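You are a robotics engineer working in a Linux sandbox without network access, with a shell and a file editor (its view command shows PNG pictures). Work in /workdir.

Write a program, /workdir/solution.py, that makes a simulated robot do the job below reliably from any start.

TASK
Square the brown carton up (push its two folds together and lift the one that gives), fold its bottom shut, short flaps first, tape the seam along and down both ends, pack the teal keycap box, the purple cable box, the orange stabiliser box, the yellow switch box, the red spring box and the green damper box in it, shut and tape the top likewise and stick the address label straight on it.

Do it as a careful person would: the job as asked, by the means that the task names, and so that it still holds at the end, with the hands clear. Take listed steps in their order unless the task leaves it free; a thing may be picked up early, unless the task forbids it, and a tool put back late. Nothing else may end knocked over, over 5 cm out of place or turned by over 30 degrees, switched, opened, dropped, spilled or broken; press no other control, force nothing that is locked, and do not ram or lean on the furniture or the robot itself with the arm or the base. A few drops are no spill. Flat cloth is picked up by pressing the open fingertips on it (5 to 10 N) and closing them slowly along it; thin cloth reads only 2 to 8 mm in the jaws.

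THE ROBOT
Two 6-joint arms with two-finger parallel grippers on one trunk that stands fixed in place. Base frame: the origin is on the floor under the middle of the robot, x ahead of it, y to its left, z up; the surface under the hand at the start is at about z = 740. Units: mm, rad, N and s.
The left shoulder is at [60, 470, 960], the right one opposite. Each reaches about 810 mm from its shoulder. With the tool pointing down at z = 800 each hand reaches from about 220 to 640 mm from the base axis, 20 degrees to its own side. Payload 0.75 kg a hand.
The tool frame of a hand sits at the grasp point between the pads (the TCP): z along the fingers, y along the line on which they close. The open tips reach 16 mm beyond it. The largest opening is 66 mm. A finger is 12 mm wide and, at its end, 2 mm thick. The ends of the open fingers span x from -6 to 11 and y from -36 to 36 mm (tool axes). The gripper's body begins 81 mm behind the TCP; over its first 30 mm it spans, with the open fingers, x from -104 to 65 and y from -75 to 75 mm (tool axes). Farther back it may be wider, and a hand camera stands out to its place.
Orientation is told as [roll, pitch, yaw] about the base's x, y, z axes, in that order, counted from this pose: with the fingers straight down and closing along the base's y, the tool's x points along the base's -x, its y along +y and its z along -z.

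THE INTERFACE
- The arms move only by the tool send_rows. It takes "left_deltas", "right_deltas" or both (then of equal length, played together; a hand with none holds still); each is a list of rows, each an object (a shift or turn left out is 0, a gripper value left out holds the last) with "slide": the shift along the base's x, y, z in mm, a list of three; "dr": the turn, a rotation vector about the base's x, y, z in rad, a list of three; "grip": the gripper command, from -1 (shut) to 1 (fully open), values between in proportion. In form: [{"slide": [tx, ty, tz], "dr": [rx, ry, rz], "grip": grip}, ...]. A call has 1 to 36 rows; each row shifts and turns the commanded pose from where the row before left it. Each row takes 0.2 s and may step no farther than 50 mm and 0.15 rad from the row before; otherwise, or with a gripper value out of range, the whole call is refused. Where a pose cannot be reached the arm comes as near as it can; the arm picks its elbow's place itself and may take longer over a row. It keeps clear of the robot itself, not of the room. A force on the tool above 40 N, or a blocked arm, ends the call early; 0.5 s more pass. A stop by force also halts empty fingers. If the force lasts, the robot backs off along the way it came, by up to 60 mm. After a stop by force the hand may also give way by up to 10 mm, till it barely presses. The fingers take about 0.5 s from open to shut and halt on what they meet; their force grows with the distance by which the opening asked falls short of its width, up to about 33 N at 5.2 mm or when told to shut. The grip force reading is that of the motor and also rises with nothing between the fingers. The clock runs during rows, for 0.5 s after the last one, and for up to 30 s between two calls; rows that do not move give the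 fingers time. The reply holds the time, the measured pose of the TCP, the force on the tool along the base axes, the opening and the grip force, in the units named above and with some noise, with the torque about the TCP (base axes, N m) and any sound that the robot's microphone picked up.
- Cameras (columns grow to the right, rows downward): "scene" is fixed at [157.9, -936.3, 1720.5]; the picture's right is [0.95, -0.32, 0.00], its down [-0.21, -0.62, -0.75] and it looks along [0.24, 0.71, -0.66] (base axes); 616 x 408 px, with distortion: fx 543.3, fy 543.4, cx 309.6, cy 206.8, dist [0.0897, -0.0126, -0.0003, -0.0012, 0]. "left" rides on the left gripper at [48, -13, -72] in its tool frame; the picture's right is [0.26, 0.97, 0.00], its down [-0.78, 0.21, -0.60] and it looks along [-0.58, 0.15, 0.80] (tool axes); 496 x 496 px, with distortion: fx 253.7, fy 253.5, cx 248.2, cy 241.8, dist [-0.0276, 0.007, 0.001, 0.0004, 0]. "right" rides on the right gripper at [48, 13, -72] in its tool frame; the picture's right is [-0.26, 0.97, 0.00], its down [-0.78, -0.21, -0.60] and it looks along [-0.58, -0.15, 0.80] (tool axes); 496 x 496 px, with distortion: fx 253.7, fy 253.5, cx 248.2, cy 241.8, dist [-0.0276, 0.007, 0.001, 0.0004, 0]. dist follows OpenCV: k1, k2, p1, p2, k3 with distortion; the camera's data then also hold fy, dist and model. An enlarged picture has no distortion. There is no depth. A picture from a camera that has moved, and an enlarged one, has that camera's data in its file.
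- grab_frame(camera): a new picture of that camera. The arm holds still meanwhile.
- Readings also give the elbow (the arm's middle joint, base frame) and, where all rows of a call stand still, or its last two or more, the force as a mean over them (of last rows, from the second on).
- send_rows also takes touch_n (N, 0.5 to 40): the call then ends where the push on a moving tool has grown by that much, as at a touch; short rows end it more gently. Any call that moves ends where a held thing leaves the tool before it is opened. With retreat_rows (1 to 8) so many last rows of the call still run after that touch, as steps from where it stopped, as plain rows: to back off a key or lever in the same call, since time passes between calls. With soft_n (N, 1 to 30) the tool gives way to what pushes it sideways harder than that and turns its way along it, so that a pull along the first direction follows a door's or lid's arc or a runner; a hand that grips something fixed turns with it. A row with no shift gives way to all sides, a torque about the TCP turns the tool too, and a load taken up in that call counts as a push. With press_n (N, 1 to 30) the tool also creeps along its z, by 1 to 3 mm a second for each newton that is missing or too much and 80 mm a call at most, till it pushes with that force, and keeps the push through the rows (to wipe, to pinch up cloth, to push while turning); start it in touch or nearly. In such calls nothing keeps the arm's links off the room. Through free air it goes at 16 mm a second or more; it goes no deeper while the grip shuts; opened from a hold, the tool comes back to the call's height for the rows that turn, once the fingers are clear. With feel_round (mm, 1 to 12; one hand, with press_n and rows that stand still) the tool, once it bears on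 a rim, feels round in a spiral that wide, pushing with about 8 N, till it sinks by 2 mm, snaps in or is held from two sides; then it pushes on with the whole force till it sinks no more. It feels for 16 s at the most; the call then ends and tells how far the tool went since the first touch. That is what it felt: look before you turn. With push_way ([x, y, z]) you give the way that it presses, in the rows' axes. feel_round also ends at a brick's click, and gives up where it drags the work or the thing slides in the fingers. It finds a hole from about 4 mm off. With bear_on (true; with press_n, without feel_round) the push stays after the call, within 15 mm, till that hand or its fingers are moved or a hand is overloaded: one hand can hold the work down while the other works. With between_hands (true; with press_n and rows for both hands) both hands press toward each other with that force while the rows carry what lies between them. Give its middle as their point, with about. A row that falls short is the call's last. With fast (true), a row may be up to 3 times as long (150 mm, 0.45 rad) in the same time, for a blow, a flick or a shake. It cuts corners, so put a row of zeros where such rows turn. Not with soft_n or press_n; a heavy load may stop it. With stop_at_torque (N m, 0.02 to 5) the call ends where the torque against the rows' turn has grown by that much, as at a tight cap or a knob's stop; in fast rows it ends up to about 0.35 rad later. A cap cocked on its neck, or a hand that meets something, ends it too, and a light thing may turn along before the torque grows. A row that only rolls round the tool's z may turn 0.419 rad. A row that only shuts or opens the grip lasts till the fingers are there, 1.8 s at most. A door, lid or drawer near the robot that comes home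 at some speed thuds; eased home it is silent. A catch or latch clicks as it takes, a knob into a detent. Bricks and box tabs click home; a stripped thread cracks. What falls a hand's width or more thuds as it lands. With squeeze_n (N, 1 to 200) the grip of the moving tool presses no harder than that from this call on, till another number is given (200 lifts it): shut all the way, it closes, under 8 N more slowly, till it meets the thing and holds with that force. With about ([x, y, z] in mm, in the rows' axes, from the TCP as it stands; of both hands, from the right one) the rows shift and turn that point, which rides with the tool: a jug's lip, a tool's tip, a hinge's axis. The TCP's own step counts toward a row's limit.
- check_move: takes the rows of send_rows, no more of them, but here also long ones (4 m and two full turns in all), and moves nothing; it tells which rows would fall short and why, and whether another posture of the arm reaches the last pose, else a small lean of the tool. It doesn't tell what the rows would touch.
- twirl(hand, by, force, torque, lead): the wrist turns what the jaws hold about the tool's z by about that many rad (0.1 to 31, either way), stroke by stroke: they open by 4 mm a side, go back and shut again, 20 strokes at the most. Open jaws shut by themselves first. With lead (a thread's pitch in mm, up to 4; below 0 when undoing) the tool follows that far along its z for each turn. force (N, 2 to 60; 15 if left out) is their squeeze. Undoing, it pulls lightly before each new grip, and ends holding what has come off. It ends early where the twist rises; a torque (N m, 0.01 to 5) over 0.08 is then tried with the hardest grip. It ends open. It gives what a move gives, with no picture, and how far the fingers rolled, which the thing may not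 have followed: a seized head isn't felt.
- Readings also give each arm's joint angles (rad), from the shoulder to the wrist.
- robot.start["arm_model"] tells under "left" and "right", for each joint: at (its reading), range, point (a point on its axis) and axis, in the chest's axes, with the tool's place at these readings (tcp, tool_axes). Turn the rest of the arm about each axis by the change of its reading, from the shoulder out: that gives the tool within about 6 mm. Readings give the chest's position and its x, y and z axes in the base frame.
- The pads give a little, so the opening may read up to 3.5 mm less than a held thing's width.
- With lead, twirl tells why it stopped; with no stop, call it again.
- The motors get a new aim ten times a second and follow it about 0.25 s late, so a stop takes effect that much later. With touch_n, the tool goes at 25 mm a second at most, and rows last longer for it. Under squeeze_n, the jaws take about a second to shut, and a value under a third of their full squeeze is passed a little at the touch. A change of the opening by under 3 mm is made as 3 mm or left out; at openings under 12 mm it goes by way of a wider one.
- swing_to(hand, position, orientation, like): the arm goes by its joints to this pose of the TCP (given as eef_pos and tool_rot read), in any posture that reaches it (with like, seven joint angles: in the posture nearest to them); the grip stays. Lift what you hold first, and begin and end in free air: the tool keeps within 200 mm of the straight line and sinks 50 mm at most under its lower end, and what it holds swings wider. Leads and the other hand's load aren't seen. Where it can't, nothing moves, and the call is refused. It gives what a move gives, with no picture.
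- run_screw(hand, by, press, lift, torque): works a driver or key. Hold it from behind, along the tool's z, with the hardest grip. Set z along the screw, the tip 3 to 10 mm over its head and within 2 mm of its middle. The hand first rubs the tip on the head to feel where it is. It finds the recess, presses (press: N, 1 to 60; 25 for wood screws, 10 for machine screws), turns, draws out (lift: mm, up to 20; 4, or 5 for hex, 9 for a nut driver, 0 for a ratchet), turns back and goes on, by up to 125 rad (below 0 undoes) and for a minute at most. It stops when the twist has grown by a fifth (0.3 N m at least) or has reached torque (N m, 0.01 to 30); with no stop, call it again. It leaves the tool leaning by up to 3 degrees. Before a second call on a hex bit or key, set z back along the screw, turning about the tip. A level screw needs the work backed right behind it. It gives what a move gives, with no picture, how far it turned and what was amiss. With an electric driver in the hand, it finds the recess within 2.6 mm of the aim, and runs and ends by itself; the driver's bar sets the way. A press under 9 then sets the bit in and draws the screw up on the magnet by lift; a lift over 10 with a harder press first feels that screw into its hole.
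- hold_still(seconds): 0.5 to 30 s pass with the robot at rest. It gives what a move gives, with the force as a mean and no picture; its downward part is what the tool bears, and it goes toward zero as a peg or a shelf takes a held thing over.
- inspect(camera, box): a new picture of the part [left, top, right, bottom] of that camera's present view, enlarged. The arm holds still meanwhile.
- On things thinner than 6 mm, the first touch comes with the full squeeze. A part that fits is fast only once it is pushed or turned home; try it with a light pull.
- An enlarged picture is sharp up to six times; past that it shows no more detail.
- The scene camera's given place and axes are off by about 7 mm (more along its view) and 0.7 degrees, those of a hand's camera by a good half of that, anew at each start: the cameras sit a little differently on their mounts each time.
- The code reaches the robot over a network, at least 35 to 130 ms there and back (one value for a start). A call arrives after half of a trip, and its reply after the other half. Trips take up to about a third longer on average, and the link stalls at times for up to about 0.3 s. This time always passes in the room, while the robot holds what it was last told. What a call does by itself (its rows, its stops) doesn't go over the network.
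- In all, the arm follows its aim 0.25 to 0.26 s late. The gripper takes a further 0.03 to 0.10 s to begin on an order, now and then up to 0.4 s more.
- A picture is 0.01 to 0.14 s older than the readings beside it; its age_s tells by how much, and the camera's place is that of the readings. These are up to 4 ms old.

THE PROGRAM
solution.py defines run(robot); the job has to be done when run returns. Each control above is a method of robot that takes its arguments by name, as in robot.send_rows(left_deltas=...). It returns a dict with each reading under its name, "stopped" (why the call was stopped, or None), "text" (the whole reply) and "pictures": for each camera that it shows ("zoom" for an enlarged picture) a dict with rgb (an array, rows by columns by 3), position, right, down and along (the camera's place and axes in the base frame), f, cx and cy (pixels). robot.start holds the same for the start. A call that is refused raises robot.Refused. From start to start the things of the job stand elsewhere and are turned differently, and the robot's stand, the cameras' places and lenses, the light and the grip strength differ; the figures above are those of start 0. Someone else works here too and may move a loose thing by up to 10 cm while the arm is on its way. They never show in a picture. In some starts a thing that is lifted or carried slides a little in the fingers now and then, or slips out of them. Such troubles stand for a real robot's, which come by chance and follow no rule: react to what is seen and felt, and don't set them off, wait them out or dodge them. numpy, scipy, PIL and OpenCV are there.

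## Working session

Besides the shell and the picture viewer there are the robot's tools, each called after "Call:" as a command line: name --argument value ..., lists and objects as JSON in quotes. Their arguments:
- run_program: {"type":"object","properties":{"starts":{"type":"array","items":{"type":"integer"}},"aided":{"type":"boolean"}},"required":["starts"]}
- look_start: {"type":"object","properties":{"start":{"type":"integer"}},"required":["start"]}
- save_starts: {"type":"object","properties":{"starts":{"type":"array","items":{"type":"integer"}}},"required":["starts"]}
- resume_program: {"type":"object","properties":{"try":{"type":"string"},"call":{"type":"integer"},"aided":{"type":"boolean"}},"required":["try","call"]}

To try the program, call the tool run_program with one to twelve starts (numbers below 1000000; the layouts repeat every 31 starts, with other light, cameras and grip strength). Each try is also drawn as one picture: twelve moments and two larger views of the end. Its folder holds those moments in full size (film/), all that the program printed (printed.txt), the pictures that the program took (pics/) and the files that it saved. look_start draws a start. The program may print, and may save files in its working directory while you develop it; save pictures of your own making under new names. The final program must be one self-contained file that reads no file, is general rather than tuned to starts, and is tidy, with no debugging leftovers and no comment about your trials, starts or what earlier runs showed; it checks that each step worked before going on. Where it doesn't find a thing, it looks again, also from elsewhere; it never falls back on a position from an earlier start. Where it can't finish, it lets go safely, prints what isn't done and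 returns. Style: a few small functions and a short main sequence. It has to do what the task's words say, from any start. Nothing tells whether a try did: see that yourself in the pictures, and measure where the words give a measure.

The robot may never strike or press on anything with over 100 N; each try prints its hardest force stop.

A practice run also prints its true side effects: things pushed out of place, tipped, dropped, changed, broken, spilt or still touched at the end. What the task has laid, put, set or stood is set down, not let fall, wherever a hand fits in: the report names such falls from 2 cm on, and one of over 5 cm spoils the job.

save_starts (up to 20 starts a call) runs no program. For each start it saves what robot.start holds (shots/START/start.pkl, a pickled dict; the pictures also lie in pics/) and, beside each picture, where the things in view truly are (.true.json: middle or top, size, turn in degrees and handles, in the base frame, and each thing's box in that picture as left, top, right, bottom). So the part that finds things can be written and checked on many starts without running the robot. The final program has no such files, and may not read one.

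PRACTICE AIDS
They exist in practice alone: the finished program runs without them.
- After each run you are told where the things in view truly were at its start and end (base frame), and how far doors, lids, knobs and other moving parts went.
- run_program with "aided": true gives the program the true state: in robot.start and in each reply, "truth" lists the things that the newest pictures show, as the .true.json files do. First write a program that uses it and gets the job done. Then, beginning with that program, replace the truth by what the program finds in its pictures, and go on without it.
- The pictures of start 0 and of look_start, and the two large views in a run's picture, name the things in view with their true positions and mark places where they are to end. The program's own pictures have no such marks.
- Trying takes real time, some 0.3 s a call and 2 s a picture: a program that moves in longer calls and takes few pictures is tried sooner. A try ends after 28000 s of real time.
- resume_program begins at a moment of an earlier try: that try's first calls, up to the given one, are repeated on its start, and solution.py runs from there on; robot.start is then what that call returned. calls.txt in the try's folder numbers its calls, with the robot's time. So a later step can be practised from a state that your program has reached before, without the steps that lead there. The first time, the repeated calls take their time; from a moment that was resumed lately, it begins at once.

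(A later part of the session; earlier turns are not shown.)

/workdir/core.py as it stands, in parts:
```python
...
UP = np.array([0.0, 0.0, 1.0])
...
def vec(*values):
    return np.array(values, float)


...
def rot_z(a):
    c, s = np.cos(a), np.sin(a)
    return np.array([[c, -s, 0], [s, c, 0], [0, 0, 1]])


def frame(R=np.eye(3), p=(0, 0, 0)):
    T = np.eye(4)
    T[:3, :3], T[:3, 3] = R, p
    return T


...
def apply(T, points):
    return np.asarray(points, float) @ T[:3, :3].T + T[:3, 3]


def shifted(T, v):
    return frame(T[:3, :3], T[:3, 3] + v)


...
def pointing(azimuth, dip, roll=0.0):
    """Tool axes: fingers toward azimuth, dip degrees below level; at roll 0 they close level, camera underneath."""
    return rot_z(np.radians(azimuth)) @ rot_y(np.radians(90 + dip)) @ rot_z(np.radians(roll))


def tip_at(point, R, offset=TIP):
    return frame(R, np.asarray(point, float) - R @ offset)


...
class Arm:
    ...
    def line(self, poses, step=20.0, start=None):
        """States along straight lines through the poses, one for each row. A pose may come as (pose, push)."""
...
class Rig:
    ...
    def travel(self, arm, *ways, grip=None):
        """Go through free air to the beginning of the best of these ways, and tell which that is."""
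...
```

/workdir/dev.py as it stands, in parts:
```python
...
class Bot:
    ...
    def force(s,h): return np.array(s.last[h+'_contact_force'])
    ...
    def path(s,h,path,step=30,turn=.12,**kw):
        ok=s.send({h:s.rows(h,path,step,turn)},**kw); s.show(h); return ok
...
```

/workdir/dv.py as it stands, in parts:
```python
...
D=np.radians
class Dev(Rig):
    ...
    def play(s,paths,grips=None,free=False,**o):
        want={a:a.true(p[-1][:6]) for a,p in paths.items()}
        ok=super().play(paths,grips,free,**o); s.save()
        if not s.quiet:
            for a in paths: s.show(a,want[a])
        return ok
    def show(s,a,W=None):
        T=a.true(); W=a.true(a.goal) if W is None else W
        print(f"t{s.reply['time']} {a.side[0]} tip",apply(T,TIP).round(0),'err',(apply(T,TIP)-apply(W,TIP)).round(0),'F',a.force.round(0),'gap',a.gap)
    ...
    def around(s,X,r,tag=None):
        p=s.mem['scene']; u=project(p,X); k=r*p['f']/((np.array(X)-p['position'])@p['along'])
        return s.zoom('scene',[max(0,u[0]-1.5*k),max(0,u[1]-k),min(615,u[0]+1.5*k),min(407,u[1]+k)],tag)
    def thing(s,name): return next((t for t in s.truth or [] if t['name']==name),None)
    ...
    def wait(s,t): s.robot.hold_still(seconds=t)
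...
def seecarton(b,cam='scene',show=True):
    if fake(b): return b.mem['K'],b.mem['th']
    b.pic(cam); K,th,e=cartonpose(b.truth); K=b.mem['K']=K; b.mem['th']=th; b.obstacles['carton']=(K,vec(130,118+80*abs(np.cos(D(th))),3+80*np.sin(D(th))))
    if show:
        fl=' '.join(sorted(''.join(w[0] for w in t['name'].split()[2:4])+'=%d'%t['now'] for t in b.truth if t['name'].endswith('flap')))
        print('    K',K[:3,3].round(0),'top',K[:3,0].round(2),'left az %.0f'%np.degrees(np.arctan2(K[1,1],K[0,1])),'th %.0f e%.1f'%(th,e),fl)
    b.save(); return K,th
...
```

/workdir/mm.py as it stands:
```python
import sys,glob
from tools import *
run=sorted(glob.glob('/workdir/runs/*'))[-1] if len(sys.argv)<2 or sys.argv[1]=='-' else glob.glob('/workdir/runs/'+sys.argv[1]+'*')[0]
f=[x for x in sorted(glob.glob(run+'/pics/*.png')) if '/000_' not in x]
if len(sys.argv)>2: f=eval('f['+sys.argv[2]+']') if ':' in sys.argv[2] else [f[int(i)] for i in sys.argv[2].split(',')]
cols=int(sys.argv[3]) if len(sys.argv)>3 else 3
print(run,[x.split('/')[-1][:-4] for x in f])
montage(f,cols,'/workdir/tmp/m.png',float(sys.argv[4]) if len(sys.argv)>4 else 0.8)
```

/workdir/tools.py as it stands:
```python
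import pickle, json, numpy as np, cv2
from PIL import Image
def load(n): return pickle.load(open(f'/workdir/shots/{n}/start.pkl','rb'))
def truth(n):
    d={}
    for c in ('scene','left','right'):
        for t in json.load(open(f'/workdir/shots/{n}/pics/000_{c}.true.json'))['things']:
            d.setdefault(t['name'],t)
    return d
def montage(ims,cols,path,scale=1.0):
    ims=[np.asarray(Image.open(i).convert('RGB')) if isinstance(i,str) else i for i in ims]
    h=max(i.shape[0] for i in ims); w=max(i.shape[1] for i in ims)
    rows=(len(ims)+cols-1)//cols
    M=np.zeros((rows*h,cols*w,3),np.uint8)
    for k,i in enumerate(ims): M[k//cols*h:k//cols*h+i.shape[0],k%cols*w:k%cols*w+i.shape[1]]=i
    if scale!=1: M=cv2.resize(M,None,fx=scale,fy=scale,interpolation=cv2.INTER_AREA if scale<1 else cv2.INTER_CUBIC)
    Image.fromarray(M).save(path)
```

```bash
cd /workdir; cp solution.py tmp/longfold.py; sed -n 95,108p runs/040_start0/calls.txt; cat > solution.py <<'EOF'
import sys; sys.path.insert(0,'/workdir')
from dv import *
def run(robot):
    b=Dev(robot,'040'); L,R=b.arms; b.quiet=True
    K,th=seecarton(b)
    a=np.arctan2(K[1,2],K[0,2])-np.pi/2; B=frame(rot_z(a),[K[0,3],K[1,3],0]); Q=B[:3,:3]; print('yaw',np.degrees(a)); b.mem['B']=B
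    def flap(s,f,r,off=-3):
        f=D(f); return apply(B,[0,s*(80-r*np.sin(f)+off*np.cos(f)),K[2,3]+48+r*np.cos(f)+off*np.sin(f)])
    def T(A,f,off=-3,up=0):
        s=-A.sign; return tip_at(flap(s,f,55,off)+up*UP,Q@pointing(-90*s,np.interp(-f,[0,90],[55,75]),-90*s))
    for A in (L,R): b.travel(A,[T(A,0,-30,70),T(A,0,-30)]+[T(A,f) for f in range(0,-150,-15)],grip=-1); b.show(A)
    b.play({A:A.line([T(A,0,-30)],12) for A in (L,R)})
    for a,c in ((0,-46),(-60,-91),(-105,-121),(-135,-151)):
        b.play({A:A.line([T(A,f) for f in range(a,c,-15)],12) for A in (L,R)}); b.show(L); b.show(R); seecarton(b)
    b.around([430,-20,930],170)
    b.wait(20); seecarton(b)
    b.play({A:A.line([T(A,f) for f in (-120,-90)]+[T(A,-60,-3,70)],20) for A in (L,R)}); seecarton(b)
    b.wait(10); seecarton(b); b.around([430,-20,930],170)
EOF
T=170 python3 dry.py | tail -3
```

```text
95 152.2 s inspect
96 152.3 s grab_frame
97 154.4 s send_rows
98 159.7 s send_rows
99 161.3 s send_rows
100 163.5 s send_rows
101 164.5 s send_rows
102 168.7 s send_rows
103 170.2 s send_rows
104 172.0 s send_rows
105 172.1 s grab_frame
106 177.0 s send_rows
107 178.8 s send_rows
108 181.2 s send_rows
resumed at 168.7 170.0
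yaw -75.1990556977541
last unreachable [ 477.   33. 1055.] [] NoneTraceback (most recent call last):
  File "/workdir/dry.py", line 38, in <module>
    os.chdir('/workdir/tmp'); runpy.run_path('/workdir/solution.py')['run'](f); print('dry ok',f.t)
                              ~~~~~~~~~~~~~~~~~~~~~~~~~~~~~~~~~~~~~~~~~~~~~^^^
  File "/workdir/solution.py", line 11, in run
    for A in (L,R): b.travel(A,[T(A,0,-30,70),T(A,0,-30)]+[T(A,f) for f in range(0,-150,-15)],grip=-1); b.show(A)
                    ~~~~~~~~^^^^^^^^^^^^^^^^^^^^^^^^^^^^^^^^^^^^^^^^^^^^^^^^^^^^^^^^^^^^^^^^^^^^^^^^^^
  File "/workdir/core.py", line 308, in travel
    number, q = arm.best(*ways)
                ~~~~~~~~^^^^^^^
  File "/workdir/core.py", line 219, in best
    raise Failed(f"the {self.side} arm cannot reach {np.round(ways[0][-1][:3, 3])}")
core.Failed: the left arm cannot reach [541.  50. 896.]
```

```bash
cd /workdir; T=172.1 python3 dry.py | tail -3
```

```text
t190.9 l tip [443.  92. 871.] err [0. 0. 0.] F [ 0. -0.  0.] gap 0
t190.9 r tip [ 421. -127.  871.] err [0. 0. 0.] F [-1.  1. -0.] gap 0
dry ok 193.6
```

Call:
resume_program --try "040_start0" --call 105 --aided true

```text
start 0: the program ran to its end; ended at 228 s after 20 calls; force stops 0; side effects: none; picture: runs/041_start0/film.png
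truly, at the start (base frame, mm): brown carton middle [476.0, 90.0, 742.0], turned -90.0 degrees; teal keycap box middle [350.0, 297.0, 758.0], turned -171.0 degrees; brown carton inside top [434.0, 90.0, 823.0], turned -90.0 degrees; purple cable box middle [675.0, 276.0, 758.0], turned -111.0 degrees; orange stabiliser box middle [565.0, 276.0, 758.0], turned -35.0 degrees; yellow switch box middle [327.0, 436.0, 758.0], turned 48.0 degrees; red spring box middle [566.0, 486.0, 758.0], turned 163.0 degrees; green damper box middle [657.0, 169.0, 758.0], turned -115.0 degrees; address label middle [561.0, -400.0, 815.0], turned -90.0 degrees; brown carton back bottom flap middle [387.0, -70.0, 751.0], turned to 0.0 degrees (shut 90.0, open 0.0); brown carton front bottom flap middle [387.0, 90.0, 742.0], turned to 0.0 degrees (shut 90.0, open 0.0); brown carton left bottom flap middle [391.0, 125.0, 748.0], turned to 0.0 degrees (shut 90.0, open 0.0); brown carton right bottom flap middle [391.0, -105.0, 745.0], turned to -0.0 degrees (shut 90.0, open 0.0); brown carton back wall middle [476.0, -70.0, 751.0], turned to 178.0 degrees (shut 90.0, open 0.0); brown carton left wall middle [476.0, 125.0, 748.0], turned to 2.0 degrees (shut 90.0, open 0.0); brown carton right wall middle [476.0, -105.0, 745.0], turned to 2.0 degrees (shut 90.0, open 0.0)
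truly, at the end (base frame, mm): brown carton middle [417.0, -100.0, 869.0], turned -6.0 degrees; teal keycap box middle [350.0, 297.0, 758.0], turned -171.0 degrees; brown carton inside top [426.0, -19.0, 911.0], turned -6.0 degrees; purple cable box middle [675.0, 276.0, 758.0], turned -111.0 degrees; yellow switch box middle [327.0, 436.0, 758.0], turned 48.0 degrees; red spring box middle [566.0, 486.0, 758.0], turned 163.0 degrees; green damper box middle [657.0, 169.0, 758.0], turned -115.0 degrees; address label middle [561.0, -400.0, 815.0], turned -90.0 degrees; brown carton front bottom flap middle [413.0, -140.0, 912.0], turned to -96.6 degrees (shut 90.0, open 0.0); brown carton back bottom flap middle [448.0, 102.0, 919.0], turned to -87.0 degrees (shut 90.0, open 0.0); brown carton back wall middle [444.0, 62.0, 869.0], turned to 93.2 degrees (shut 90.0, open 0.0); brown carton left bottom flap middle [353.0, -13.0, 925.0], turned to 73.1 degrees (shut 90.0, open 0.0); brown carton right bottom flap middle [508.0, -26.0, 924.0], turned to 74.9 degrees (shut 90.0, open 0.0); brown carton right wall middle [546.0, -32.0, 869.0], turned to 86.8 degrees (shut 90.0, open 0.0); brown carton left wall middle [314.0, -6.0, 869.0], turned to 86.8 degrees (shut 90.0, open 0.0); brown carton front top flap middle [417.0, -99.0, 780.0], turned to 1.2 degrees (shut 90.0, open 0.0)
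truly, parts that move: brown carton back bottom flap turns from 90 (shut) to 0 (open) degrees: 0 at the start, -143.4 to 0 on the way, -87 at the end; brown carton front bottom flap turns from 90 (shut) to 0 (open) degrees: 0 at the start, -158.4 to 0 on the way, -96.6 at the end; brown carton left bottom flap turns from 90 (shut) to 0 (open) degrees: 0 at the start, 0 to 73.5 on the way, 73.1 at the end; brown carton right bottom flap turns from 90 (shut) to 0 (open) degrees: -0 at the start, -0 to 75.4 on the way, 74.9 at the end; brown carton back wall turns from 90 (shut) to 0 (open) degrees: 178 at the start, 91 to 178 on the way, 93.2 at the end; brown carton left wall turns from 90 (shut) to 0 (open) degrees: 2 at the start, 2 to 89 on the way, 86.8 at the end; brown carton right wall turns from 90 (shut) to 0 (open) degrees: 2 at the start, 2 to 89 on the way, 86.8 at the end; brown carton right top flap turns from 90 (shut) to 0 (open) degrees: -0 at the start, -0 to -0 on the way, -0 at the end
resumed at 172.0 172.1
    K [432. -17. 869.] top [-0. -0. -1.] left az 174 th 87 e0.5 bb=0 fb=0 lb=73 rb=75
yaw -5.852296811748328
t176.1 l tip [ 437.   33. 1043.] err [0. 0. 0.] F [-11.   8.  -6.] gap 0.0
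t181.1 r tip [ 427.  -67. 1047.] err [0. 0. 0.] F [8. 6. 1.] gap 0.0
t186.4 l tip [440.  92. 967.] err [-4. -7.  9.] F [  8. -10.   4.] gap 0.0
t186.4 r tip [ 417. -128.  960.] err [-3.  5.  2.] F [5. 9. 2.] gap 0.0
    K [429. -19. 869.] top [-0. -0. -1.] left az 173 th 89 e0.5 bb=-36 fb=-39 ft=1 lb=73 rb=75
t188.9 l tip [446. 114. 928.] err [ 0. -3.  8.] F [-4.  2.  6.] gap 0.0
t188.9 r tip [ 416. -148.  923.] err [-2.  3.  3.] F [-4. -1.  6.] gap 0.0
    K [429. -21. 869.] top [ 0. -0. -1.] left az 173 th 89 e0.6 bb=-77 bt=0 fb=-84 ft=2 lb=73 rb=75
t190.9 l tip [448. 111. 897.] err [ 3. -0.  5.] F [2. 1. 8.] gap 0.0
t190.9 r tip [ 417. -143.  893.] err [-1.  3.  1.] F [1. 0. 9.] gap 0.0
    K [430. -22. 869.] top [ 0.  0. -1.] left az 173 th 88 e0.6 bb=-110 bt=0 fb=-125 ft=2 lb=73 rb=75
t192.9 l tip [448.  95. 873.] err [5. 3. 2.] F [-6. 10.  4.] gap 0.0
t192.9 r tip [ 421. -130.  867.] err [ 1. -4. -4.] F [-7. -8.  5.] gap 0.0
    K [431. -21. 869.] top [ 0. -0. -1.] left az 173 th 87 e0.7 bb=-140 bt=0 fb=-155 ft=2 lb=73 rb=75
    K [432. -21. 869.] top [ 0. -0. -1.] left az 173 th 87 e0.7 bb=-143 bt=0 fb=-158 ft=2 lb=73 rb=75
    K [430. -19. 869.] top [ 0. -0. -1.] left az 174 th 87 e0.6 bb=-87 fb=-96 lb=73 rb=74
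    K [430. -19. 869.] top [ 0. -0. -1.] left az 174 th 87 e0.6 bb=-87 fb=-96 lb=73 rb=74
```

```bash
cd /workdir; cp solution.py tmp/spread.py; tail -1 runs/041_start0/calls.txt; cat > solution.py <<'EOF'
import sys; sys.path.insert(0,'/workdir')
from dv import *
def run(robot):
    b=Dev(robot,'041'); L,R=b.arms; b.quiet=True
    K,th=seecarton(b); b.obstacles['carton']=(shifted(K,-20*UP),vec(100,118,100))
    a=np.arctan2(K[1,2],K[0,2])-np.pi/2; B=frame(rot_z(a),[K[0,3],K[1,3],0]); Q=B[:3,:3]; print('yaw',np.degrees(a)); b.mem['B']=B
    def flap(s,f,r,off=6):
        f=D(f); return apply(B,[s*(115-r*np.sin(f)+off*np.cos(f)),-15*s,K[2,3]+44+r*np.cos(f)+off*np.sin(f)])
    def T(A,f,off=6,up=0):
        s=A.sign; return tip_at(flap(s,f,40,off)+up*UP,Q@(pointing(50,66,0) if s>0 else pointing(-90,72,-90)))
    for A in (L,R): b.travel(A,[T(A,75,6,70)]+[T(A,f) for f in range(75,170,15)],grip=-1); b.show(A)
    for a,c in ((75,121),(135,136),(150,151),(165,166)):
        b.play({A:A.line([T(A,f) for f in range(a,c,15)],12) for A in (L,R)}); b.show(L); b.show(R); seecarton(b)
    b.around([430,-20,930],170)
    b.play({A:A.line([T(A,f) for f in (135,110,90)]+[T(A,75,6,70)],20) for A in (L,R)}); seecarton(b)
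    b.around([430,-20,930],170)
EOF
python3 dry.py | tail -3
```

```text
125 227.7 s inspect
t227.7 l tip [334.   6. 876.] err [0. 0. 0.] F [ 0. -0.  0.] gap 0
t227.7 r tip [527. -45. 876.] err [0. 0. 0.] F [-1.  1. -0.] gap 0
dry ok 230.4
```

Call:
resume_program --try "041_start0" --call 125 --aided true

```text
start 0: the program ran to its end; ended at 243 s after 15 calls; force stops 0; side effects: none; picture: runs/042_start0/film.png
truly, at the start (base frame, mm): brown carton middle [476.0, 90.0, 742.0], turned -90.0 degrees; teal keycap box middle [350.0, 297.0, 758.0], turned -171.0 degrees; brown carton inside top [434.0, 90.0, 823.0], turned -90.0 degrees; purple cable box middle [675.0, 276.0, 758.0], turned -111.0 degrees; orange stabiliser box middle [565.0, 276.0, 758.0], turned -35.0 degrees; yellow switch box middle [327.0, 436.0, 758.0], turned 48.0 degrees; red spring box middle [566.0, 486.0, 758.0], turned 163.0 degrees; green damper box middle [657.0, 169.0, 758.0], turned -115.0 degrees; address label middle [561.0, -400.0, 815.0], turned -90.0 degrees; brown carton back bottom flap middle [387.0, -70.0, 751.0], turned to 0.0 degrees (shut 90.0, open 0.0); brown carton front bottom flap middle [387.0, 90.0, 742.0], turned to 0.0 degrees (shut 90.0, open 0.0); brown carton left bottom flap middle [391.0, 125.0, 748.0], turned to 0.0 degrees (shut 90.0, open 0.0); brown carton right bottom flap middle [391.0, -105.0, 745.0], turned to -0.0 degrees (shut 90.0, open 0.0); brown carton back wall middle [476.0, -70.0, 751.0], turned to 178.0 degrees (shut 90.0, open 0.0); brown carton left wall middle [476.0, 125.0, 748.0], turned to 2.0 degrees (shut 90.0, open 0.0); brown carton right wall middle [476.0, -105.0, 745.0], turned to 2.0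 degrees (shut 90.0, open 0.0)
truly, at the end (base frame, mm): brown carton middle [419.0, -97.0, 869.0], turned -6.0 degrees; teal keycap box middle [350.0, 297.0, 758.0], turned -171.0 degrees; brown carton inside top [427.0, -15.0, 911.0], turned -6.0 degrees; purple cable box middle [675.0, 276.0, 758.0], turned -111.0 degrees; orange stabiliser box middle [565.0, 276.0, 758.0], turned -35.0 degrees; yellow switch box middle [327.0, 436.0, 758.0], turned 48.0 degrees; red spring box middle [566.0, 486.0, 758.0], turned 163.0 degrees; green damper box middle [657.0, 169.0, 758.0], turned -115.0 degrees; address label middle [561.0, -400.0, 815.0], turned -90.0 degrees; brown carton right bottom flap middle [506.0, -22.0, 918.0], turned to 83.3 degrees (shut 90.0, open 0.0); brown carton left bottom flap middle [353.0, -9.0, 921.0], turned to 79.0 degrees (shut 90.0, open 0.0); brown carton right wall middle [546.0, -27.0, 869.0], turned to 87.7 degrees (shut 90.0, open 0.0); brown carton left wall middle [314.0, -4.0, 869.0], turned to 87.7 degrees (shut 90.0, open 0.0); brown carton back bottom flap middle [445.0, 106.0, 919.0], turned to -86.9 degrees (shut 90.0, open 0.0); brown carton front bottom flap middle [415.0, -137.0, 913.0], turned to -96.5 degrees (shut 90.0, open 0.0); brown carton back wall middle [441.0, 65.0, 869.0], turned to 92.3 degrees (shut 90.0, open 0.0)
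truly, parts that move: brown carton back bottom flap turns from 90 (shut) to 0 (open) degrees: 0 at the start, -143.4 to 0 on the way, -86.9 at the end; brown carton front bottom flap turns from 90 (shut) to 0 (open) degrees: 0 at the start, -158.4 to 0 on the way, -96.5 at the end; brown carton left bottom flap turns from 90 (shut) to 0 (open) degrees: 0 at the start, 0 to 140.3 on the way, 79 at the end; brown carton right bottom flap turns from 90 (shut) to 0 (open) degrees: -0 at the start, -0 to 148.9 on the way, 83.3 at the end; brown carton back wall turns from 90 (shut) to 0 (open) degrees: 178 at the start, 91 to 178 on the way, 92.3 at the end; brown carton left wall turns from 90 (shut) to 0 (open) degrees: 2 at the start, 2 to 89 on the way, 87.7 at the end; brown carton right wall turns from 90 (shut) to 0 (open) degrees: 2 at the start, 2 to 89 on the way, 87.7 at the end; brown carton front top flap turns from 90 (shut) to 0 (open) degrees: 2.6 at the start, 2.2 to 2.8 on the way, 2.2 at the end
resumed at 216.7 227.7
    K [430. -19. 869.] top [ 0. -0. -1.] left az 174 th 87 e0.6 bb=-87 fb=-96 lb=73 rb=74
yaw -6.254082043627123
t229.7 l tip [355.   3. 999.] err [0. 0. 0.] F [-5.  7. -2.] gap 0.0
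t233.2 r tip [503. -44. 994.] err [0. 0. 0.] F [-10. -11.  -3.] gap 0.0
t236.0 l tip [358.   4. 902.] err [3. 0. 4.] F [ 2. -2.  6.] gap 0.0
t236.0 r tip [509. -40. 901.] err [3. 2. 3.] F [1. 1. 6.] gap 0.0
    K [431. -18. 869.] top [-0. -0. -1.] left az 174 th 88 e0.6 bb=-87 fb=-96 lb=104 rb=108
t237.3 l tip [354.   4. 893.] err [ 4. -0.  4.] F [10. -7.  3.] gap 0.0
t237.3 r tip [513. -40. 894.] err [2. 3. 5.] F [-9. -9.  3.] gap 0.0
    K [431. -17. 869.] top [ 0. -0. -1.] left az 174 th 87 e0.5 bb=-87 lb=120 rb=120 rt=0
t238.7 l tip [351.   6. 891.] err [9. 1. 9.] F [12. -9.  2.] gap 0.0
t238.7 r tip [517. -39. 886.] err [-1.  5.  5.] F [-10.  -7.   4.] gap 0.0
    K [431. -16. 869.] top [ 0. -0. -1.] left az 174 th 87 e0.6 bb=-87 lb=127 rb=133 rt=0
t240.0 l tip [342.   6. 888.] err [ 8. -0. 12.] F [11. -8.  3.] gap 0.0
t240.0 r tip [523. -38. 879.] err [-4.  7.  3.] F [-13.  -8.   2.] gap 0.0
    K [430. -15. 869.] top [-0. -0. -1.] left az 174 th 87 e0.5 lb=140 lt=0 rb=148 rt=0
    K [430. -16. 869.] top [ 0.  0. -1.] left az 174 th 88 e0.5 bb=-86 fb=-96 lb=79 rb=83
```

```bash
cd /workdir; cp solution.py tmp/shortover.py; tail -1 runs/042_start0/calls.txt; cat > solution.py <<'EOF'
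import sys; sys.path.insert(0,'/workdir')
from dv import *
def run(robot):
    b=Dev(robot,'042'); L,R=b.arms; b.quiet=True
    K,th=seecarton(b); b.obstacles['carton']=(shifted(K,-20*UP),vec(100,118,160))
    a=np.arctan2(K[1,2],K[0,2])-np.pi/2; B=frame(rot_z(a),[K[0,3],K[1,3],0]); Q=B[:3,:3]; print('yaw',np.degrees(a)); b.mem['B']=B
    def flap(s,f,r,off=8):
        f=D(f); return apply(B,[0,s*(80-r*np.sin(f)+off*np.cos(f)),K[2,3]+48+r*np.cos(f)+off*np.sin(f)])
    def T(A,f,off=8,r=55):
        s=-A.sign; return tip_at(flap(s,f,r,off),Q@pointing(-90*s,np.interp(f,[-90,-30,30,90],[0,5,25,30]),0))
    for A in (L,R): b.travel(A,[T(A,-90,35,130),T(A,-90,35,60)]+[T(A,f) for f in range(-90,100,15)],grip=-1); b.show(A)
    b.play({A:A.line([T(A,-90,35,60)],15) for A in (L,R)}); seecarton(b)
    b.play({A:A.line([T(A,f) for f in range(-90,1,15)],12) for A in (L,R)}); seecarton(b); b.wait(3)
    b.play({A:A.line([T(A,-20),T(A,-40),T(A,-60)],12) for A in (L,R)}); seecarton(b)
    b.play({A:A.line([T(A,f) for f in range(-45,16,15)],12) for A in (L,R)}); b.show(L); b.show(R); seecarton(b)
    for f in (25,35):
        b.play({A:A.line([T(A,f)],6) for A in (L,R)}); b.show(L); b.show(R); seecarton(b)
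    b.around([430,-20,930],120)
EOF
python3 dry.py | tail -3
```

```text
140 243.4 s inspect
t275.7 l tip [436.  39. 967.] err [0. 0. 0.] F [ 0. -0.  0.] gap 0
t275.7 r tip [425. -71. 967.] err [0. 0. 0.] F [-1.  1. -0.] gap 0
dry ok 275.7/workdir/core.py:244: UserWarning: Gimbal lock detected. Setting third angle to zero since it is not possible to uniquely determine all angles.
  self.reply = self.robot.send_rows(**{arm.side + "_deltas": r for arm, r in rows.items()}, **options)
```

Call:
resume_program --try "042_start0" --call 140 --aided true

```text
start 0: the program ran to its end; ended at 282 s after 18 calls; force stops 0; side effects: post carton front bottom is still touched; picture: runs/043_start0/film.png
truly, at the start (base frame, mm): brown carton middle [476.0, 90.0, 742.0], turned -90.0 degrees; teal keycap box middle [350.0, 297.0, 758.0], turned -171.0 degrees; brown carton inside top [434.0, 90.0, 823.0], turned -90.0 degrees; purple cable box middle [675.0, 276.0, 758.0], turned -111.0 degrees; orange stabiliser box middle [565.0, 276.0, 758.0], turned -35.0 degrees; yellow switch box middle [327.0, 436.0, 758.0], turned 48.0 degrees; red spring box middle [566.0, 486.0, 758.0], turned 163.0 degrees; green damper box middle [657.0, 169.0, 758.0], turned -115.0 degrees; address label middle [561.0, -400.0, 815.0], turned -90.0 degrees; brown carton back bottom flap middle [387.0, -70.0, 751.0], turned to 0.0 degrees (shut 90.0, open 0.0); brown carton front bottom flap middle [387.0, 90.0, 742.0], turned to 0.0 degrees (shut 90.0, open 0.0); brown carton left bottom flap middle [391.0, 125.0, 748.0], turned to 0.0 degrees (shut 90.0, open 0.0); brown carton right bottom flap middle [391.0, -105.0, 745.0], turned to -0.0 degrees (shut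 90.0, open 0.0); brown carton back wall middle [476.0, -70.0, 751.0], turned to 178.0 degrees (shut 90.0, open 0.0); brown carton left wall middle [476.0, 125.0, 748.0], turned to 2.0 degrees (shut 90.0, open 0.0); brown carton right wall middle [476.0, -105.0, 745.0], turned to 2.0 degrees (shut 90.0, open 0.0)
truly, at the end (base frame, mm): brown carton middle [440.0, -76.0, 926.0], turned -12.0 degrees; teal keycap box middle [350.0, 297.0, 758.0], turned -171.0 degrees; brown carton inside top [458.0, 13.0, 929.0], turned -12.0 degrees; purple cable box middle [675.0, 276.0, 758.0], turned -111.0 degrees; orange stabiliser box middle [565.0, 276.0, 758.0], turned -35.0 degrees; yellow switch box middle [327.0, 436.0, 758.0], turned 48.0 degrees; red spring box middle [566.0, 486.0, 758.0], turned 163.0 degrees; green damper box middle [657.0, 169.0, 758.0], turned -115.0 degrees; address label middle [561.0, -400.0, 815.0], turned -90.0 degrees; brown carton front bottom flap middle [437.0, -88.0, 995.0], turned to -77.3 degrees (shut 90.0, open 0.0); brown carton left bottom flap middle [390.0, 29.0, 940.0], turned to 78.3 degrees (shut 90.0, open 0.0); brown carton right bottom flap middle [541.0, 2.0, 935.0], turned to 82.5 degrees (shut 90.0, open 0.0); brown carton back bottom flap middle [495.0, 125.0, 896.0], turned to -70.6 degrees (shut 90.0, open 0.0); brown carton front top flap middle [432.0, -114.0, 846.0], turned to 0.0 degrees (shut 90.0, open 0.0); brown carton back wall middle [482.0, 65.0, 857.0], turned to 94.7 degrees (shut 90.0, open 0.0); brown carton left wall middle [347.0, 18.0, 891.0], turned to 85.3 degrees (shut 90.0, open 0.0)
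truly, parts that move: brown carton back bottom flap turns from 90 (shut) to 0 (open) degrees: 0 at the start, -87 to 0 on the way, -70.6 at the end; brown carton front bottom flap turns from 90 (shut) to 0 (open) degrees: 0 at the start, -96.6 to 0 on the way, -77.3 at the end; brown carton left bottom flap turns from 90 (shut) to 0 (open) degrees: 0 at the start, 0 to 140.3 on the way, 78.3 at the end; brown carton right bottom flap turns from 90 (shut) to 0 (open) degrees: -0 at the start, -0 to 148.9 on the way, 82.5 at the end; brown carton back wall turns from 90 (shut) to 0 (open) degrees: 178 at the start, 92.3 to 178 on the way, 94.7 at the end; brown carton left wall turns from 90 (shut) to 0 (open) degrees: 2 at the start, 2 to 87.7 on the way, 85.3 at the end; brown carton right wall turns from 90 (shut) to 0 (open) degrees: 2 at the start, 2 to 87.7 on the way, 85.3 at the end; brown carton right top flap turns from 90 (shut) to 0 (open) degrees: -0 at the start, -0 to -0 on the way, -0 at the end
resumed at 243.2 243.4
    K [430. -16. 869.] top [ 0.  0. -1.] left az 174 th 88 e0.5 bb=-86 fb=-96 lb=79 rb=83 rt=0
yaw -5.602863485067506
t256.3 l tip [450. 195. 882.] err [0. 0. 0.] F [-7.  1.  4.] gap 0.0
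t263.4 r tip [ 410. -224.  883.] err [0. 0. 0.] F [ 2. -0.  3.] gap 0.0
    K [430. -16. 869.] top [ 0. -0. -1.] left az 174 th 88 e0.6 bb=-86 bt=1 fb=-96 ft=0 lb=79 rb=83
    K [437. -15. 935.] top [-0.04  0.01 -1.  ] left az 172 th 86 e0.7 bb=-57 bt=1 fb=-62 ft=0 lb=78 rb=82
    K [452. -51. 878.] top [-0.03 -0.12 -0.99] left az 168 th 85 e0.6 bb=-70 fb=-74 ft=0 lb=78 rb=82
t278.7 l tip [438.  56. 974.] err [ 0. -1.  2.] F [-0.  1. -4.] gap 0.0
t278.7 r tip [425. -89. 971.] err [ 2.  0. -1.] F [-0. -1. -5.] gap 0.0
    K [460. -12. 891.] top [-0.08 -0.38 -0.92] left az 168 th 85 e0.7 bb=-70 fb=-76 ft=0 lb=78 rb=82
t280.2 l tip [437.  46. 972.] err [ 1. -2.  2.] F [-1.  1. -4.] gap 0.0
t280.2 r tip [425. -80. 970.] err [ 1. -0. -0.] F [-4. -4. -1.] gap 0.0
    K [460.  -8. 891.] top [-0.08 -0.41 -0.91] left az 168 th 85 e0.7 bb=-70 fb=-76 ft=0 lb=78 rb=82
t281.9 l tip [437.  38. 967.] err [ 1. -0.  1.] F [-7.  6.  1.] gap 0.0
t281.9 r tip [426. -70. 963.] err [ 1.  0. -4.] F [-5. -5.  0.] gap 0.0
    K [461.  -6. 892.] top [-0.09 -0.42 -0.9 ] left az 168 th 85 e0.5 bb=-70 fb=-77 ft=0 lb=78 rb=82
```

```bash
cd /workdir; cat >> dv.py <<'EOF'
def upright(b,K):
    a=np.arctan2(K[1,2],K[0,2])%np.pi-np.pi/2; B=frame(rot_z(a),[K[0,3],K[1,3],K[2,3]]); b.mem['B']=B; return B
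def onflap(B,long,s,f,r,off,along=0):
    """point at radius r on a flap folded f degrees, off its outer face"""
    f=D(f); h,z=(80,48) if long else (115,44); u=s*(h-r*np.sin(f)+off*np.cos(f)); z+=r*np.cos(f)+off*np.sin(f)
    return apply(B,[along,u,z] if long else [u,along,z])
EOF
cat > solution.py <<'EOF'
import sys; sys.path.insert(0,'/workdir')
from dv import *
def run(robot):
    b=Dev(robot,'040'); L,R=b.arms; b.quiet=True
    K,th=seecarton(b); B=upright(b,K); Q=B[:3,:3]
    both=lambda f,step=12,**o: b.play({A:A.line(f(A),step) for A in (L,R)},**o)
    def S(A,f,off=-3,up=0):
        s=-A.sign; return tip_at(onflap(B,1,s,f,55,off)+up*UP,Q@pointing(-90*s,np.interp(-f,[0,90],[55,75]),-90*s))
    for A in (L,R): b.travel(A,[S(A,0,-30,70),S(A,0,-30)]+[S(A,f) for f in range(0,-70,-15)],grip=-1)
    both(lambda A:[S(A,0,-30)]+[S(A,f) for f in (0,-20,-40,-62)]); seecarton(b)
    both(lambda A:[S(A,-30,-3,0),S(A,-10,-15,70)],20); seecarton(b)
    def T(A,f,off=6,up=0):
        s=A.sign; return tip_at(onflap(B,0,s,f,40,off,-15*s)+up*UP,Q@(pointing(50,66,0) if s>0 else pointing(-90,72,-90)))
    def G(A,f,off=6,r=58,up=0):
        s=-A.sign; return tip_at(onflap(B,1,s,f,r,off)+up*UP,Q@pointing(-90*s,np.interp(f,[-30,30,90],[20,25,30]),0))
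    for top in (165,180):
        K,th=seecarton(b); B=upright(b,K); Q=B[:3,:3]
        for A in (L,R): b.travel(A,[T(A,75,6,110)]+[T(A,f) for f in range(75,170,15)],grip=-1)
        both(lambda A:[T(A,f) for f in range(75,top+1,15)]); b.show(L); b.show(R); seecarton(b); b.wait(6); seecarton(b)
        both(lambda A:[T(A,f) for f in (135,110,90)]+[T(A,75,6,110)],20); seecarton(b)
        if b.thing('brown carton left bottom flap') and b.thing('brown carton left bottom flap')['now']>85: break
    K,th=seecarton(b); B=upright(b,K); Q=B[:3,:3]; b.obstacles['carton']=(K,vec(130,118,115))
    for A in (L,R): b.travel(A,[G(A,-25,50,58,30)]+[G(A,f) for f in range(-30,100,15)],grip=-1)
    both(lambda A:[G(A,f) for f in range(-25,16,10)]); b.show(L); b.show(R); seecarton(b)
    both(lambda A:[G(A,f) for f in (25,35)],8); b.show(L); b.show(R); seecarton(b)
    if abs(L.force[1])>22: return
    both(lambda A:[G(A,f) for f in (50,65,80)]+[(G(A,90,4,52),-6*UP)],10); b.show(L); b.show(R); seecarton(b)
    b.around([430,-20,930],120)
EOF
T=172.1 python3 dry.py | tail -3
```

```text
t231.3 l tip [435.  11. 921.] err [0. 0. 0.] F [ 0. -0.  0.] gap 0
t231.3 r tip [429. -45. 921.] err [0. 0. 0.] F [-1.  1. -0.] gap 0
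dry ok 231.3
```

Call:
resume_program --try "040_start0" --call 105 --aided true

```text
start 0: the program ran to its end; ended at 247 s after 35 calls; force stops 0; side effects: post carton back bottom is still touched; post carton front bottom is still touched; picture: runs/044_start0/film.png
truly, at the start (base frame, mm): brown carton middle [476.0, 90.0, 742.0], turned -90.0 degrees; teal keycap box middle [350.0, 297.0, 758.0], turned -171.0 degrees; brown carton inside top [434.0, 90.0, 823.0], turned -90.0 degrees; purple cable box middle [675.0, 276.0, 758.0], turned -111.0 degrees; orange stabiliser box middle [565.0, 276.0, 758.0], turned -35.0 degrees; yellow switch box middle [327.0, 436.0, 758.0], turned 48.0 degrees; red spring box middle [566.0, 486.0, 758.0], turned 163.0 degrees; green damper box middle [657.0, 169.0, 758.0], turned -115.0 degrees; address label middle [561.0, -400.0, 815.0], turned -90.0 degrees; brown carton back bottom flap middle [387.0, -70.0, 751.0], turned to 0.0 degrees (shut 90.0, open 0.0); brown carton front bottom flap middle [387.0, 90.0, 742.0], turned to 0.0 degrees (shut 90.0, open 0.0); brown carton left bottom flap middle [391.0, 125.0, 748.0], turned to 0.0 degrees (shut 90.0, open 0.0); brown carton right bottom flap middle [391.0, -105.0, 745.0], turned to -0.0 degrees (shut 90.0, open 0.0); brown carton back wall middle [476.0, -70.0, 751.0], turned to 178.0 degrees (shut 90.0, open 0.0); brown carton left wall middle [476.0, 125.0, 748.0], turned to 2.0 degrees (shut 90.0, open 0.0); brown carton right wall middle [476.0, -105.0, 745.0], turned to 2.0 degrees (shut 90.0, open 0.0)
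truly, at the end (base frame, mm): brown carton middle [435.0, -105.0, 869.0], turned -11.0 degrees; teal keycap box middle [350.0, 297.0, 758.0], turned -171.0 degrees; brown carton inside top [451.0, -24.0, 911.0], turned -11.0 degrees; purple cable box middle [675.0, 276.0, 758.0], turned -111.0 degrees; orange stabiliser box middle [565.0, 276.0, 758.0], turned -35.0 degrees; yellow switch box middle [327.0, 436.0, 758.0], turned 48.0 degrees; green damper box middle [657.0, 169.0, 758.0], turned -115.0 degrees; address label middle [561.0, -400.0, 815.0], turned -90.0 degrees; brown carton back bottom flap middle [458.0, 16.0, 921.0], turned to 84.7 degrees (shut 90.0, open 0.0); brown carton front bottom flap middle [443.0, -65.0, 917.0], turned to 90.3 degrees (shut 90.0, open 0.0); brown carton left bottom flap middle [376.0, -10.0, 913.0], turned to 90.0 degrees (shut 90.0, open 0.0); brown carton back wall middle [465.0, 56.0, 869.0], turned to 89.9 degrees (shut 90.0, open 0.0); brown carton right bottom flap middle [526.0, -39.0, 905.0], turned to 101.0 degrees (shut 90.0, open 0.0); brown carton left wall middle [336.0, -2.0, 869.0], turned to 90.1 degrees (shut 90.0, open 0.0); brown carton right wall middle [565.0, -46.0, 869.0], turned to 90.1 degrees (shut 90.0, open 0.0); brown carton front top flap middle [436.0, -101.0, 780.0], turned to 5.1 degrees (shut 90.0, open 0.0)
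truly, parts that move: brown carton back bottom flap turns from 90 (shut) to 0 (open) degrees: 0 at the start, -53.7 to 84.7 on the way, 84.7 at the end; brown carton front bottom flap turns from 90 (shut) to 0 (open) degrees: 0 at the start, -47.2 to 90.3 on the way, 90.3 at the end; brown carton left bottom flap turns from 90 (shut) to 0 (open) degrees: 0 at the start, 0 to 138.2 on the way, 90 at the end; brown carton right bottom flap turns from 90 (shut) to 0 (open) degrees: -0 at the start, -0 to 166.7 on the way, 101 at the end; brown carton back wall turns from 90 (shut) to 0 (open) degrees: 178 at the start, 89.9 to 178 on the way, 89.9 at the end; brown carton left wall turns from 90 (shut) to 0 (open) degrees: 2 at the start, 2 to 90.1 on the way, 90.1 at the end; brown carton right wall turns from 90 (shut) to 0 (open) degrees: 2 at the start, 2 to 90.1 on the way, 90.1 at the end; brown carton front top flap turns from 90 (shut) to 0 (open) degrees: 3.1 at the start, -0.7 to 5.1 on the way, 5.1 at the end
resumed at 172.0 172.1
    K [432. -17. 869.] top [-0. -0. -1.] left az 174 th 87 e0.6 bb=0 fb=0 lb=73 rb=75
    K [430. -21. 869.] top [-0. -0. -1.] left az 174 th 88 e0.6 bb=-49 fb=-47 ft=3 lb=73 rb=75
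    K [430. -19. 869.] top [-0. -0. -1.] left az 174 th 88 e0.6 bb=-22 fb=-21 ft=1 lb=73 rb=75
    K [430. -19. 869.] top [-0. -0. -1.] left az 174 th 88 e0.6 bb=-22 fb=-21 ft=1 lb=73 rb=75
t198.3 l tip [348.   7. 904.] err [15.  1. 28.] F [13. -4. 13.] gap 0.0
t198.3 r tip [524. -38. 879.] err [-3.  7.  3.] F [-13.  -9.   2.] gap 0.0
    K [434. -39. 868.] top [ 0.   -0.01 -1.  ] left az 179 th 89 e0.5 bb=-53 lb=103 rb=143 rt=0
    K [434. -39. 868.] top [ 0.   -0.01 -1.  ] left az 179 th 89 e0.6 bb=-53 lb=104 rb=145 rt=0
    K [439. -41. 869.] top [ 0. -0. -1.] left az 178 th 88 e0.5 bb=-29 fb=-21 lb=73 rb=94 rt=0
    K [439. -41. 869.] top [ 0. -0. -1.] left az 178 th 88 e0.5 bb=-29 fb=-21 lb=73 rb=94 rt=0
t215.7 l tip [343. -24. 894.] err [13. -1. 21.] F [ 12. -10.   8.] gap 0.0
t215.7 r tip [540. -50. 873.] err [-8.  8.  0.] F [-16.  -8.   2.] gap 0.0
    K [436. -35. 869.] top [-0. -0. -1.] left az 179 th 89 e0.5 lb=135 lt=0 rb=166 rt=0
    K [436. -35. 869.] top [ 0.  0. -1.] left az 179 th 89 e0.6 lb=138 lt=0 rb=166 rt=0
    K [437. -35. 869.] top [ 0.  0. -1.] left az 176 th 88 e0.6 bb=-29 fb=-21 lb=82 rb=101 rt=0
    K [437. -35. 869.] top [ 0.  0. -1.] left az 176 th 88 e0.6 bb=-29 fb=-21 lb=82 rb=101 rt=0
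t242.1 l tip [447.  38. 975.] err [6. 3. 0.] F [-7. 10.  2.] gap 0.0
t242.1 r tip [ 434. -108.  975.] err [ 2. -2. -0.] F [-7. -8.  1.] gap 0.0
    K [444. -29. 879.] top [ 0.02  0.14 -0.99] left az 172 th 89 e0.6 bb=0 bt=1 fb=18 lb=83 rb=101
t244.0 l tip [449.  22. 968.] err [9. 6. 0.] F [-8. 14.  1.] gap 0.0
t244.0 r tip [439. -92. 969.] err [ 6. -5.  1.] F [ -7. -11.   3.] gap 0.0
    K [447. -24. 872.] top [ 0.01  0.04 -1.  ] left az 171 th 89 e0.6 bb=28 fb=22 ft=4 lb=83 rb=101
t246.8 l tip [443.  -6. 922.] err [4. 2. 1.] F [1. 0. 7.] gap 0.0
t246.8 r tip [439. -64. 928.] err [ 5. -1.  7.] F [ 4.  1. 12.] gap 0.0
    K [450. -24. 869.] top [-0. -0. -1.] left az 169 th 90 e0.5 bb=84 fb=90 ft=5 lb=90 rb=101
```

```bash
cd /workdir; tail -1 runs/044_start0/calls.txt; for n in 020 023 024; do echo "== $n"; cat runs/${n}_start0/solution.py; done; ls runs
```

```text
140 247.1 s inspect
== 020
import sys; sys.path.insert(0,'/workdir')
from dv import *
def run(robot):
    b=Dev(robot,'019'); L,R=b.arms
    Rg=pointing(10,90)
    b.go(R,frame(Rg,[470,-295,1030]),step=10)
    b.go(R,frame(pointing(10,80),[470,-295,1050]),step=10)
    b.around([480,-280,940],150); print(b.thing('blue tape gun'))
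    b.go(R,frame(pointing(10,80),[400,-130,1050]),step=15)
    b.go(R,frame(pointing(90,85),[400,-130,1050]),step=15)
    b.around([400,-130,940],150,'s1'); print(b.thing('blue tape gun'))
    b.around([400,-130,860],60,'s2')
    b.swing(L,tip_at([400,80,930],pointing(-90,10,180)))
    b.pic('left','l1'); print(b.thing('blue tape gun'))
    b.zoom('left',[120,100,370,350],'l2')
== 023
import sys; sys.path.insert(0,'/workdir')
from dv import *
def run(robot):
    b=Dev(robot,'020'); L,R=b.arms
    b.around([480,-280,940],150); H=gun_now(b,R)
    if 'Fake' in str(robot): H=frame(H60,[-103,-33,178])
    R.point=H[:3,3]
    T=lambda x,z,a: frame(gun_axes(180,a),[x,-60,z+15])@inverse(H)
    b.swing(R,T(510,820,15))
    b.swing(L,tip_at([430,170,800],pointing(-90,70)),-1)
    b.go(L,(tip_at([430,170,747],pointing(-90,70)),[0,0,-12]))
    def see(): b.around([450,-60,800],130); gun_now(b,R)
    b.go(R,T(510,790,15),step=15); see()
    b.go(R,(T(510,764,15),[0,0,-6]),step=5); see()
    b.go(R,(T(460,764,15),[0,0,-6]),step=5); see()
    b.go(R,(T(400,764,25),[0,0,-6]),step=5); see()
    b.go(R,T(380,794,25),step=5); see()
    b.go(R,T(360,794,-15),step=5); see()
    b.go(R,T(330,830,-30),step=5); see()
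    b.go(R,T(300,880,-30),step=5); see()
    print([t for t in b.truth if 'tape' in t['name']])
== 024
import sys; sys.path.insert(0,'/workdir')
from dv import *
def run(robot):
    b=Dev(robot,'023'); L,R=b.arms
    H=frame(H60,[-108,-38,193]); R.point=H[:3,3]
    T=lambda x,z,a: frame(gun_axes(180,a),[x,-60,z])@inverse(H)
    def see(): b.around([440,-60,780],100); gun_now(b,R)
    b.go(R,(T(510,760,15),[0,0,-8]),step=5); see()
    b.go(R,(T(480,755,15),[0,0,-10]),step=5); see()
    b.go(R,(T(450,755,15),[0,0,-10]),step=5); see()
    b.go(R,(T(400,755,25),[0,0,-10]),step=5); see()
    b.go(R,T(380,785,25),step=5); see()
    b.go(R,T(370,785,-15),step=5); see()
    b.go(R,T(330,790,-25),step=5); see()
    b.go(R,T(300,850,-15),step=5); see()
    print([t for t in b.truth if 'tape' in t['name']])
003_start0
004_start0
005_start0
006_start0
007_start0
008_start0
009_start0
010_start0
011_start0
012_start0
013_start0
014_start0
015_start0
016_start0
017_start0
018_start0
019_start0
020_start0
021_start0
022_start0
023_start0
024_start0
025_start0
026_start0
027_start0
028_start0
029_start0
030_start0
031_start0
032_start0
033_start0
034_start0
035_start0
036_start0
036_start1
036_start2
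037_start0
038_start0
039_start0
040_start0
041_start0
042_start0
043_start0
044_start0
```

```bash
cd /workdir; cat runs/019_start0/solution.py; cat runs/019_start0/printed.txt | tail -20; python3 mm.py 020 0: 3 0.7
```

```text
import sys; sys.path.insert(0,'/workdir')
from dv import *
def run(robot):
    b=Dev(robot,'011'); L,R=b.arms
    G=frame(about(UP,10),[495,-271,769])
    H=apply(G,[-65,-17,0])
    Rg=pointing(10,90)
    b.play({L:L.swing(tip_at([330,300,950],pointing(0,90))),R:R.swing(frame(Rg,H+[0,0,110]))},{R:1,L:1},free=True)
    b.settle(R,frame(Rg,H+[0,0,110]))
    b.pic('right','g0')
    b.go(R,frame(Rg,H+[0,0,2]),step=10)
    b.pic('right','g1'); b.around([480,-280,770],130)
    print(b.grip(R,-1))
    b.pic('right','g2')
    b.go(R,frame(Rg,H+[0,0,60]),step=8)
    b.pic('right','g3'); print(b.thing('blue tape gun')); b.around([480,-280,820],130); print(b.thing('blue tape gun'))
    b.wait(3); print(b.robot.hold_still(seconds=1)['text'])
    b.go(R,frame(Rg,H+[0,0,200]),step=10)
    b.pic('right','g4'); print(b.thing('blue tape gun')); b.around([480,-280,960],130); print(b.thing('blue tape gun'))
left_mean force: [3.89, -2.82, -1.0]
left_torque: [-0.08, -0.11, -0.02]
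left_finger_gap: 66.0
left_gripper_force: 0.0
left_joint angles: [0.578, -0.077, 0.0, 1.958, -0.031, 1.257, 0.59]
left_elbow: [91.0, 450.0, 1264.1]
right_eef_pos: [429.9, -303.6, 824.8]
right_tool_rot: [-0.002, 0.012, 0.18]
right_contact_force: [2.0, 1.0, -8.1]
right_mean force: [1.96, 1.13, -8.1]
right_torque: [-0.08, 0.06, 0.03]
right_finger_gap: 21.6
right_gripper_force: 32.7
right_joint angles: [0.422, 0.408, 0.0, 1.836, 0.002, 0.911, 0.239]
right_elbow: [219.0, -399.1, 1212.1]
chest position: [-0.3, 0.0, 959.8]
chest axes: [[1.0, 0.0, 0.0], [0.0, 1.0, 0.0], [0.0, 0.0, 1.0]]
t28.5 r tip [ 430. -303.  945.] err [-2. -4. -8.] F [ 0. -0. -9.] gap 21.6
{'name': 'blue tape gun', 'centre': [476.0, -280.0, 892.0], 'size': [307.0, 125.0, 58.0], 'yaw': 5.0, 'tilt': 60, 'foot_top_z': [744.0, 1041.0], 'handles': [[432.0, -301.0, 974.0]]}
{'name': 'blue tape gun', 'centre': [476.0, -280.0, 892.0], 'size': [307.0, 125.0, 58.0], 'yaw': 5.0, 'tilt': 60, 'foot_top_z': [744.0, 1041.0], 'handles': [[432.0, -301.0, 974.0]]}
/workdir/runs/020_start0 ['027_zoom', '031_zoom', '032_zoom', '034_left', '035_zoom']
```

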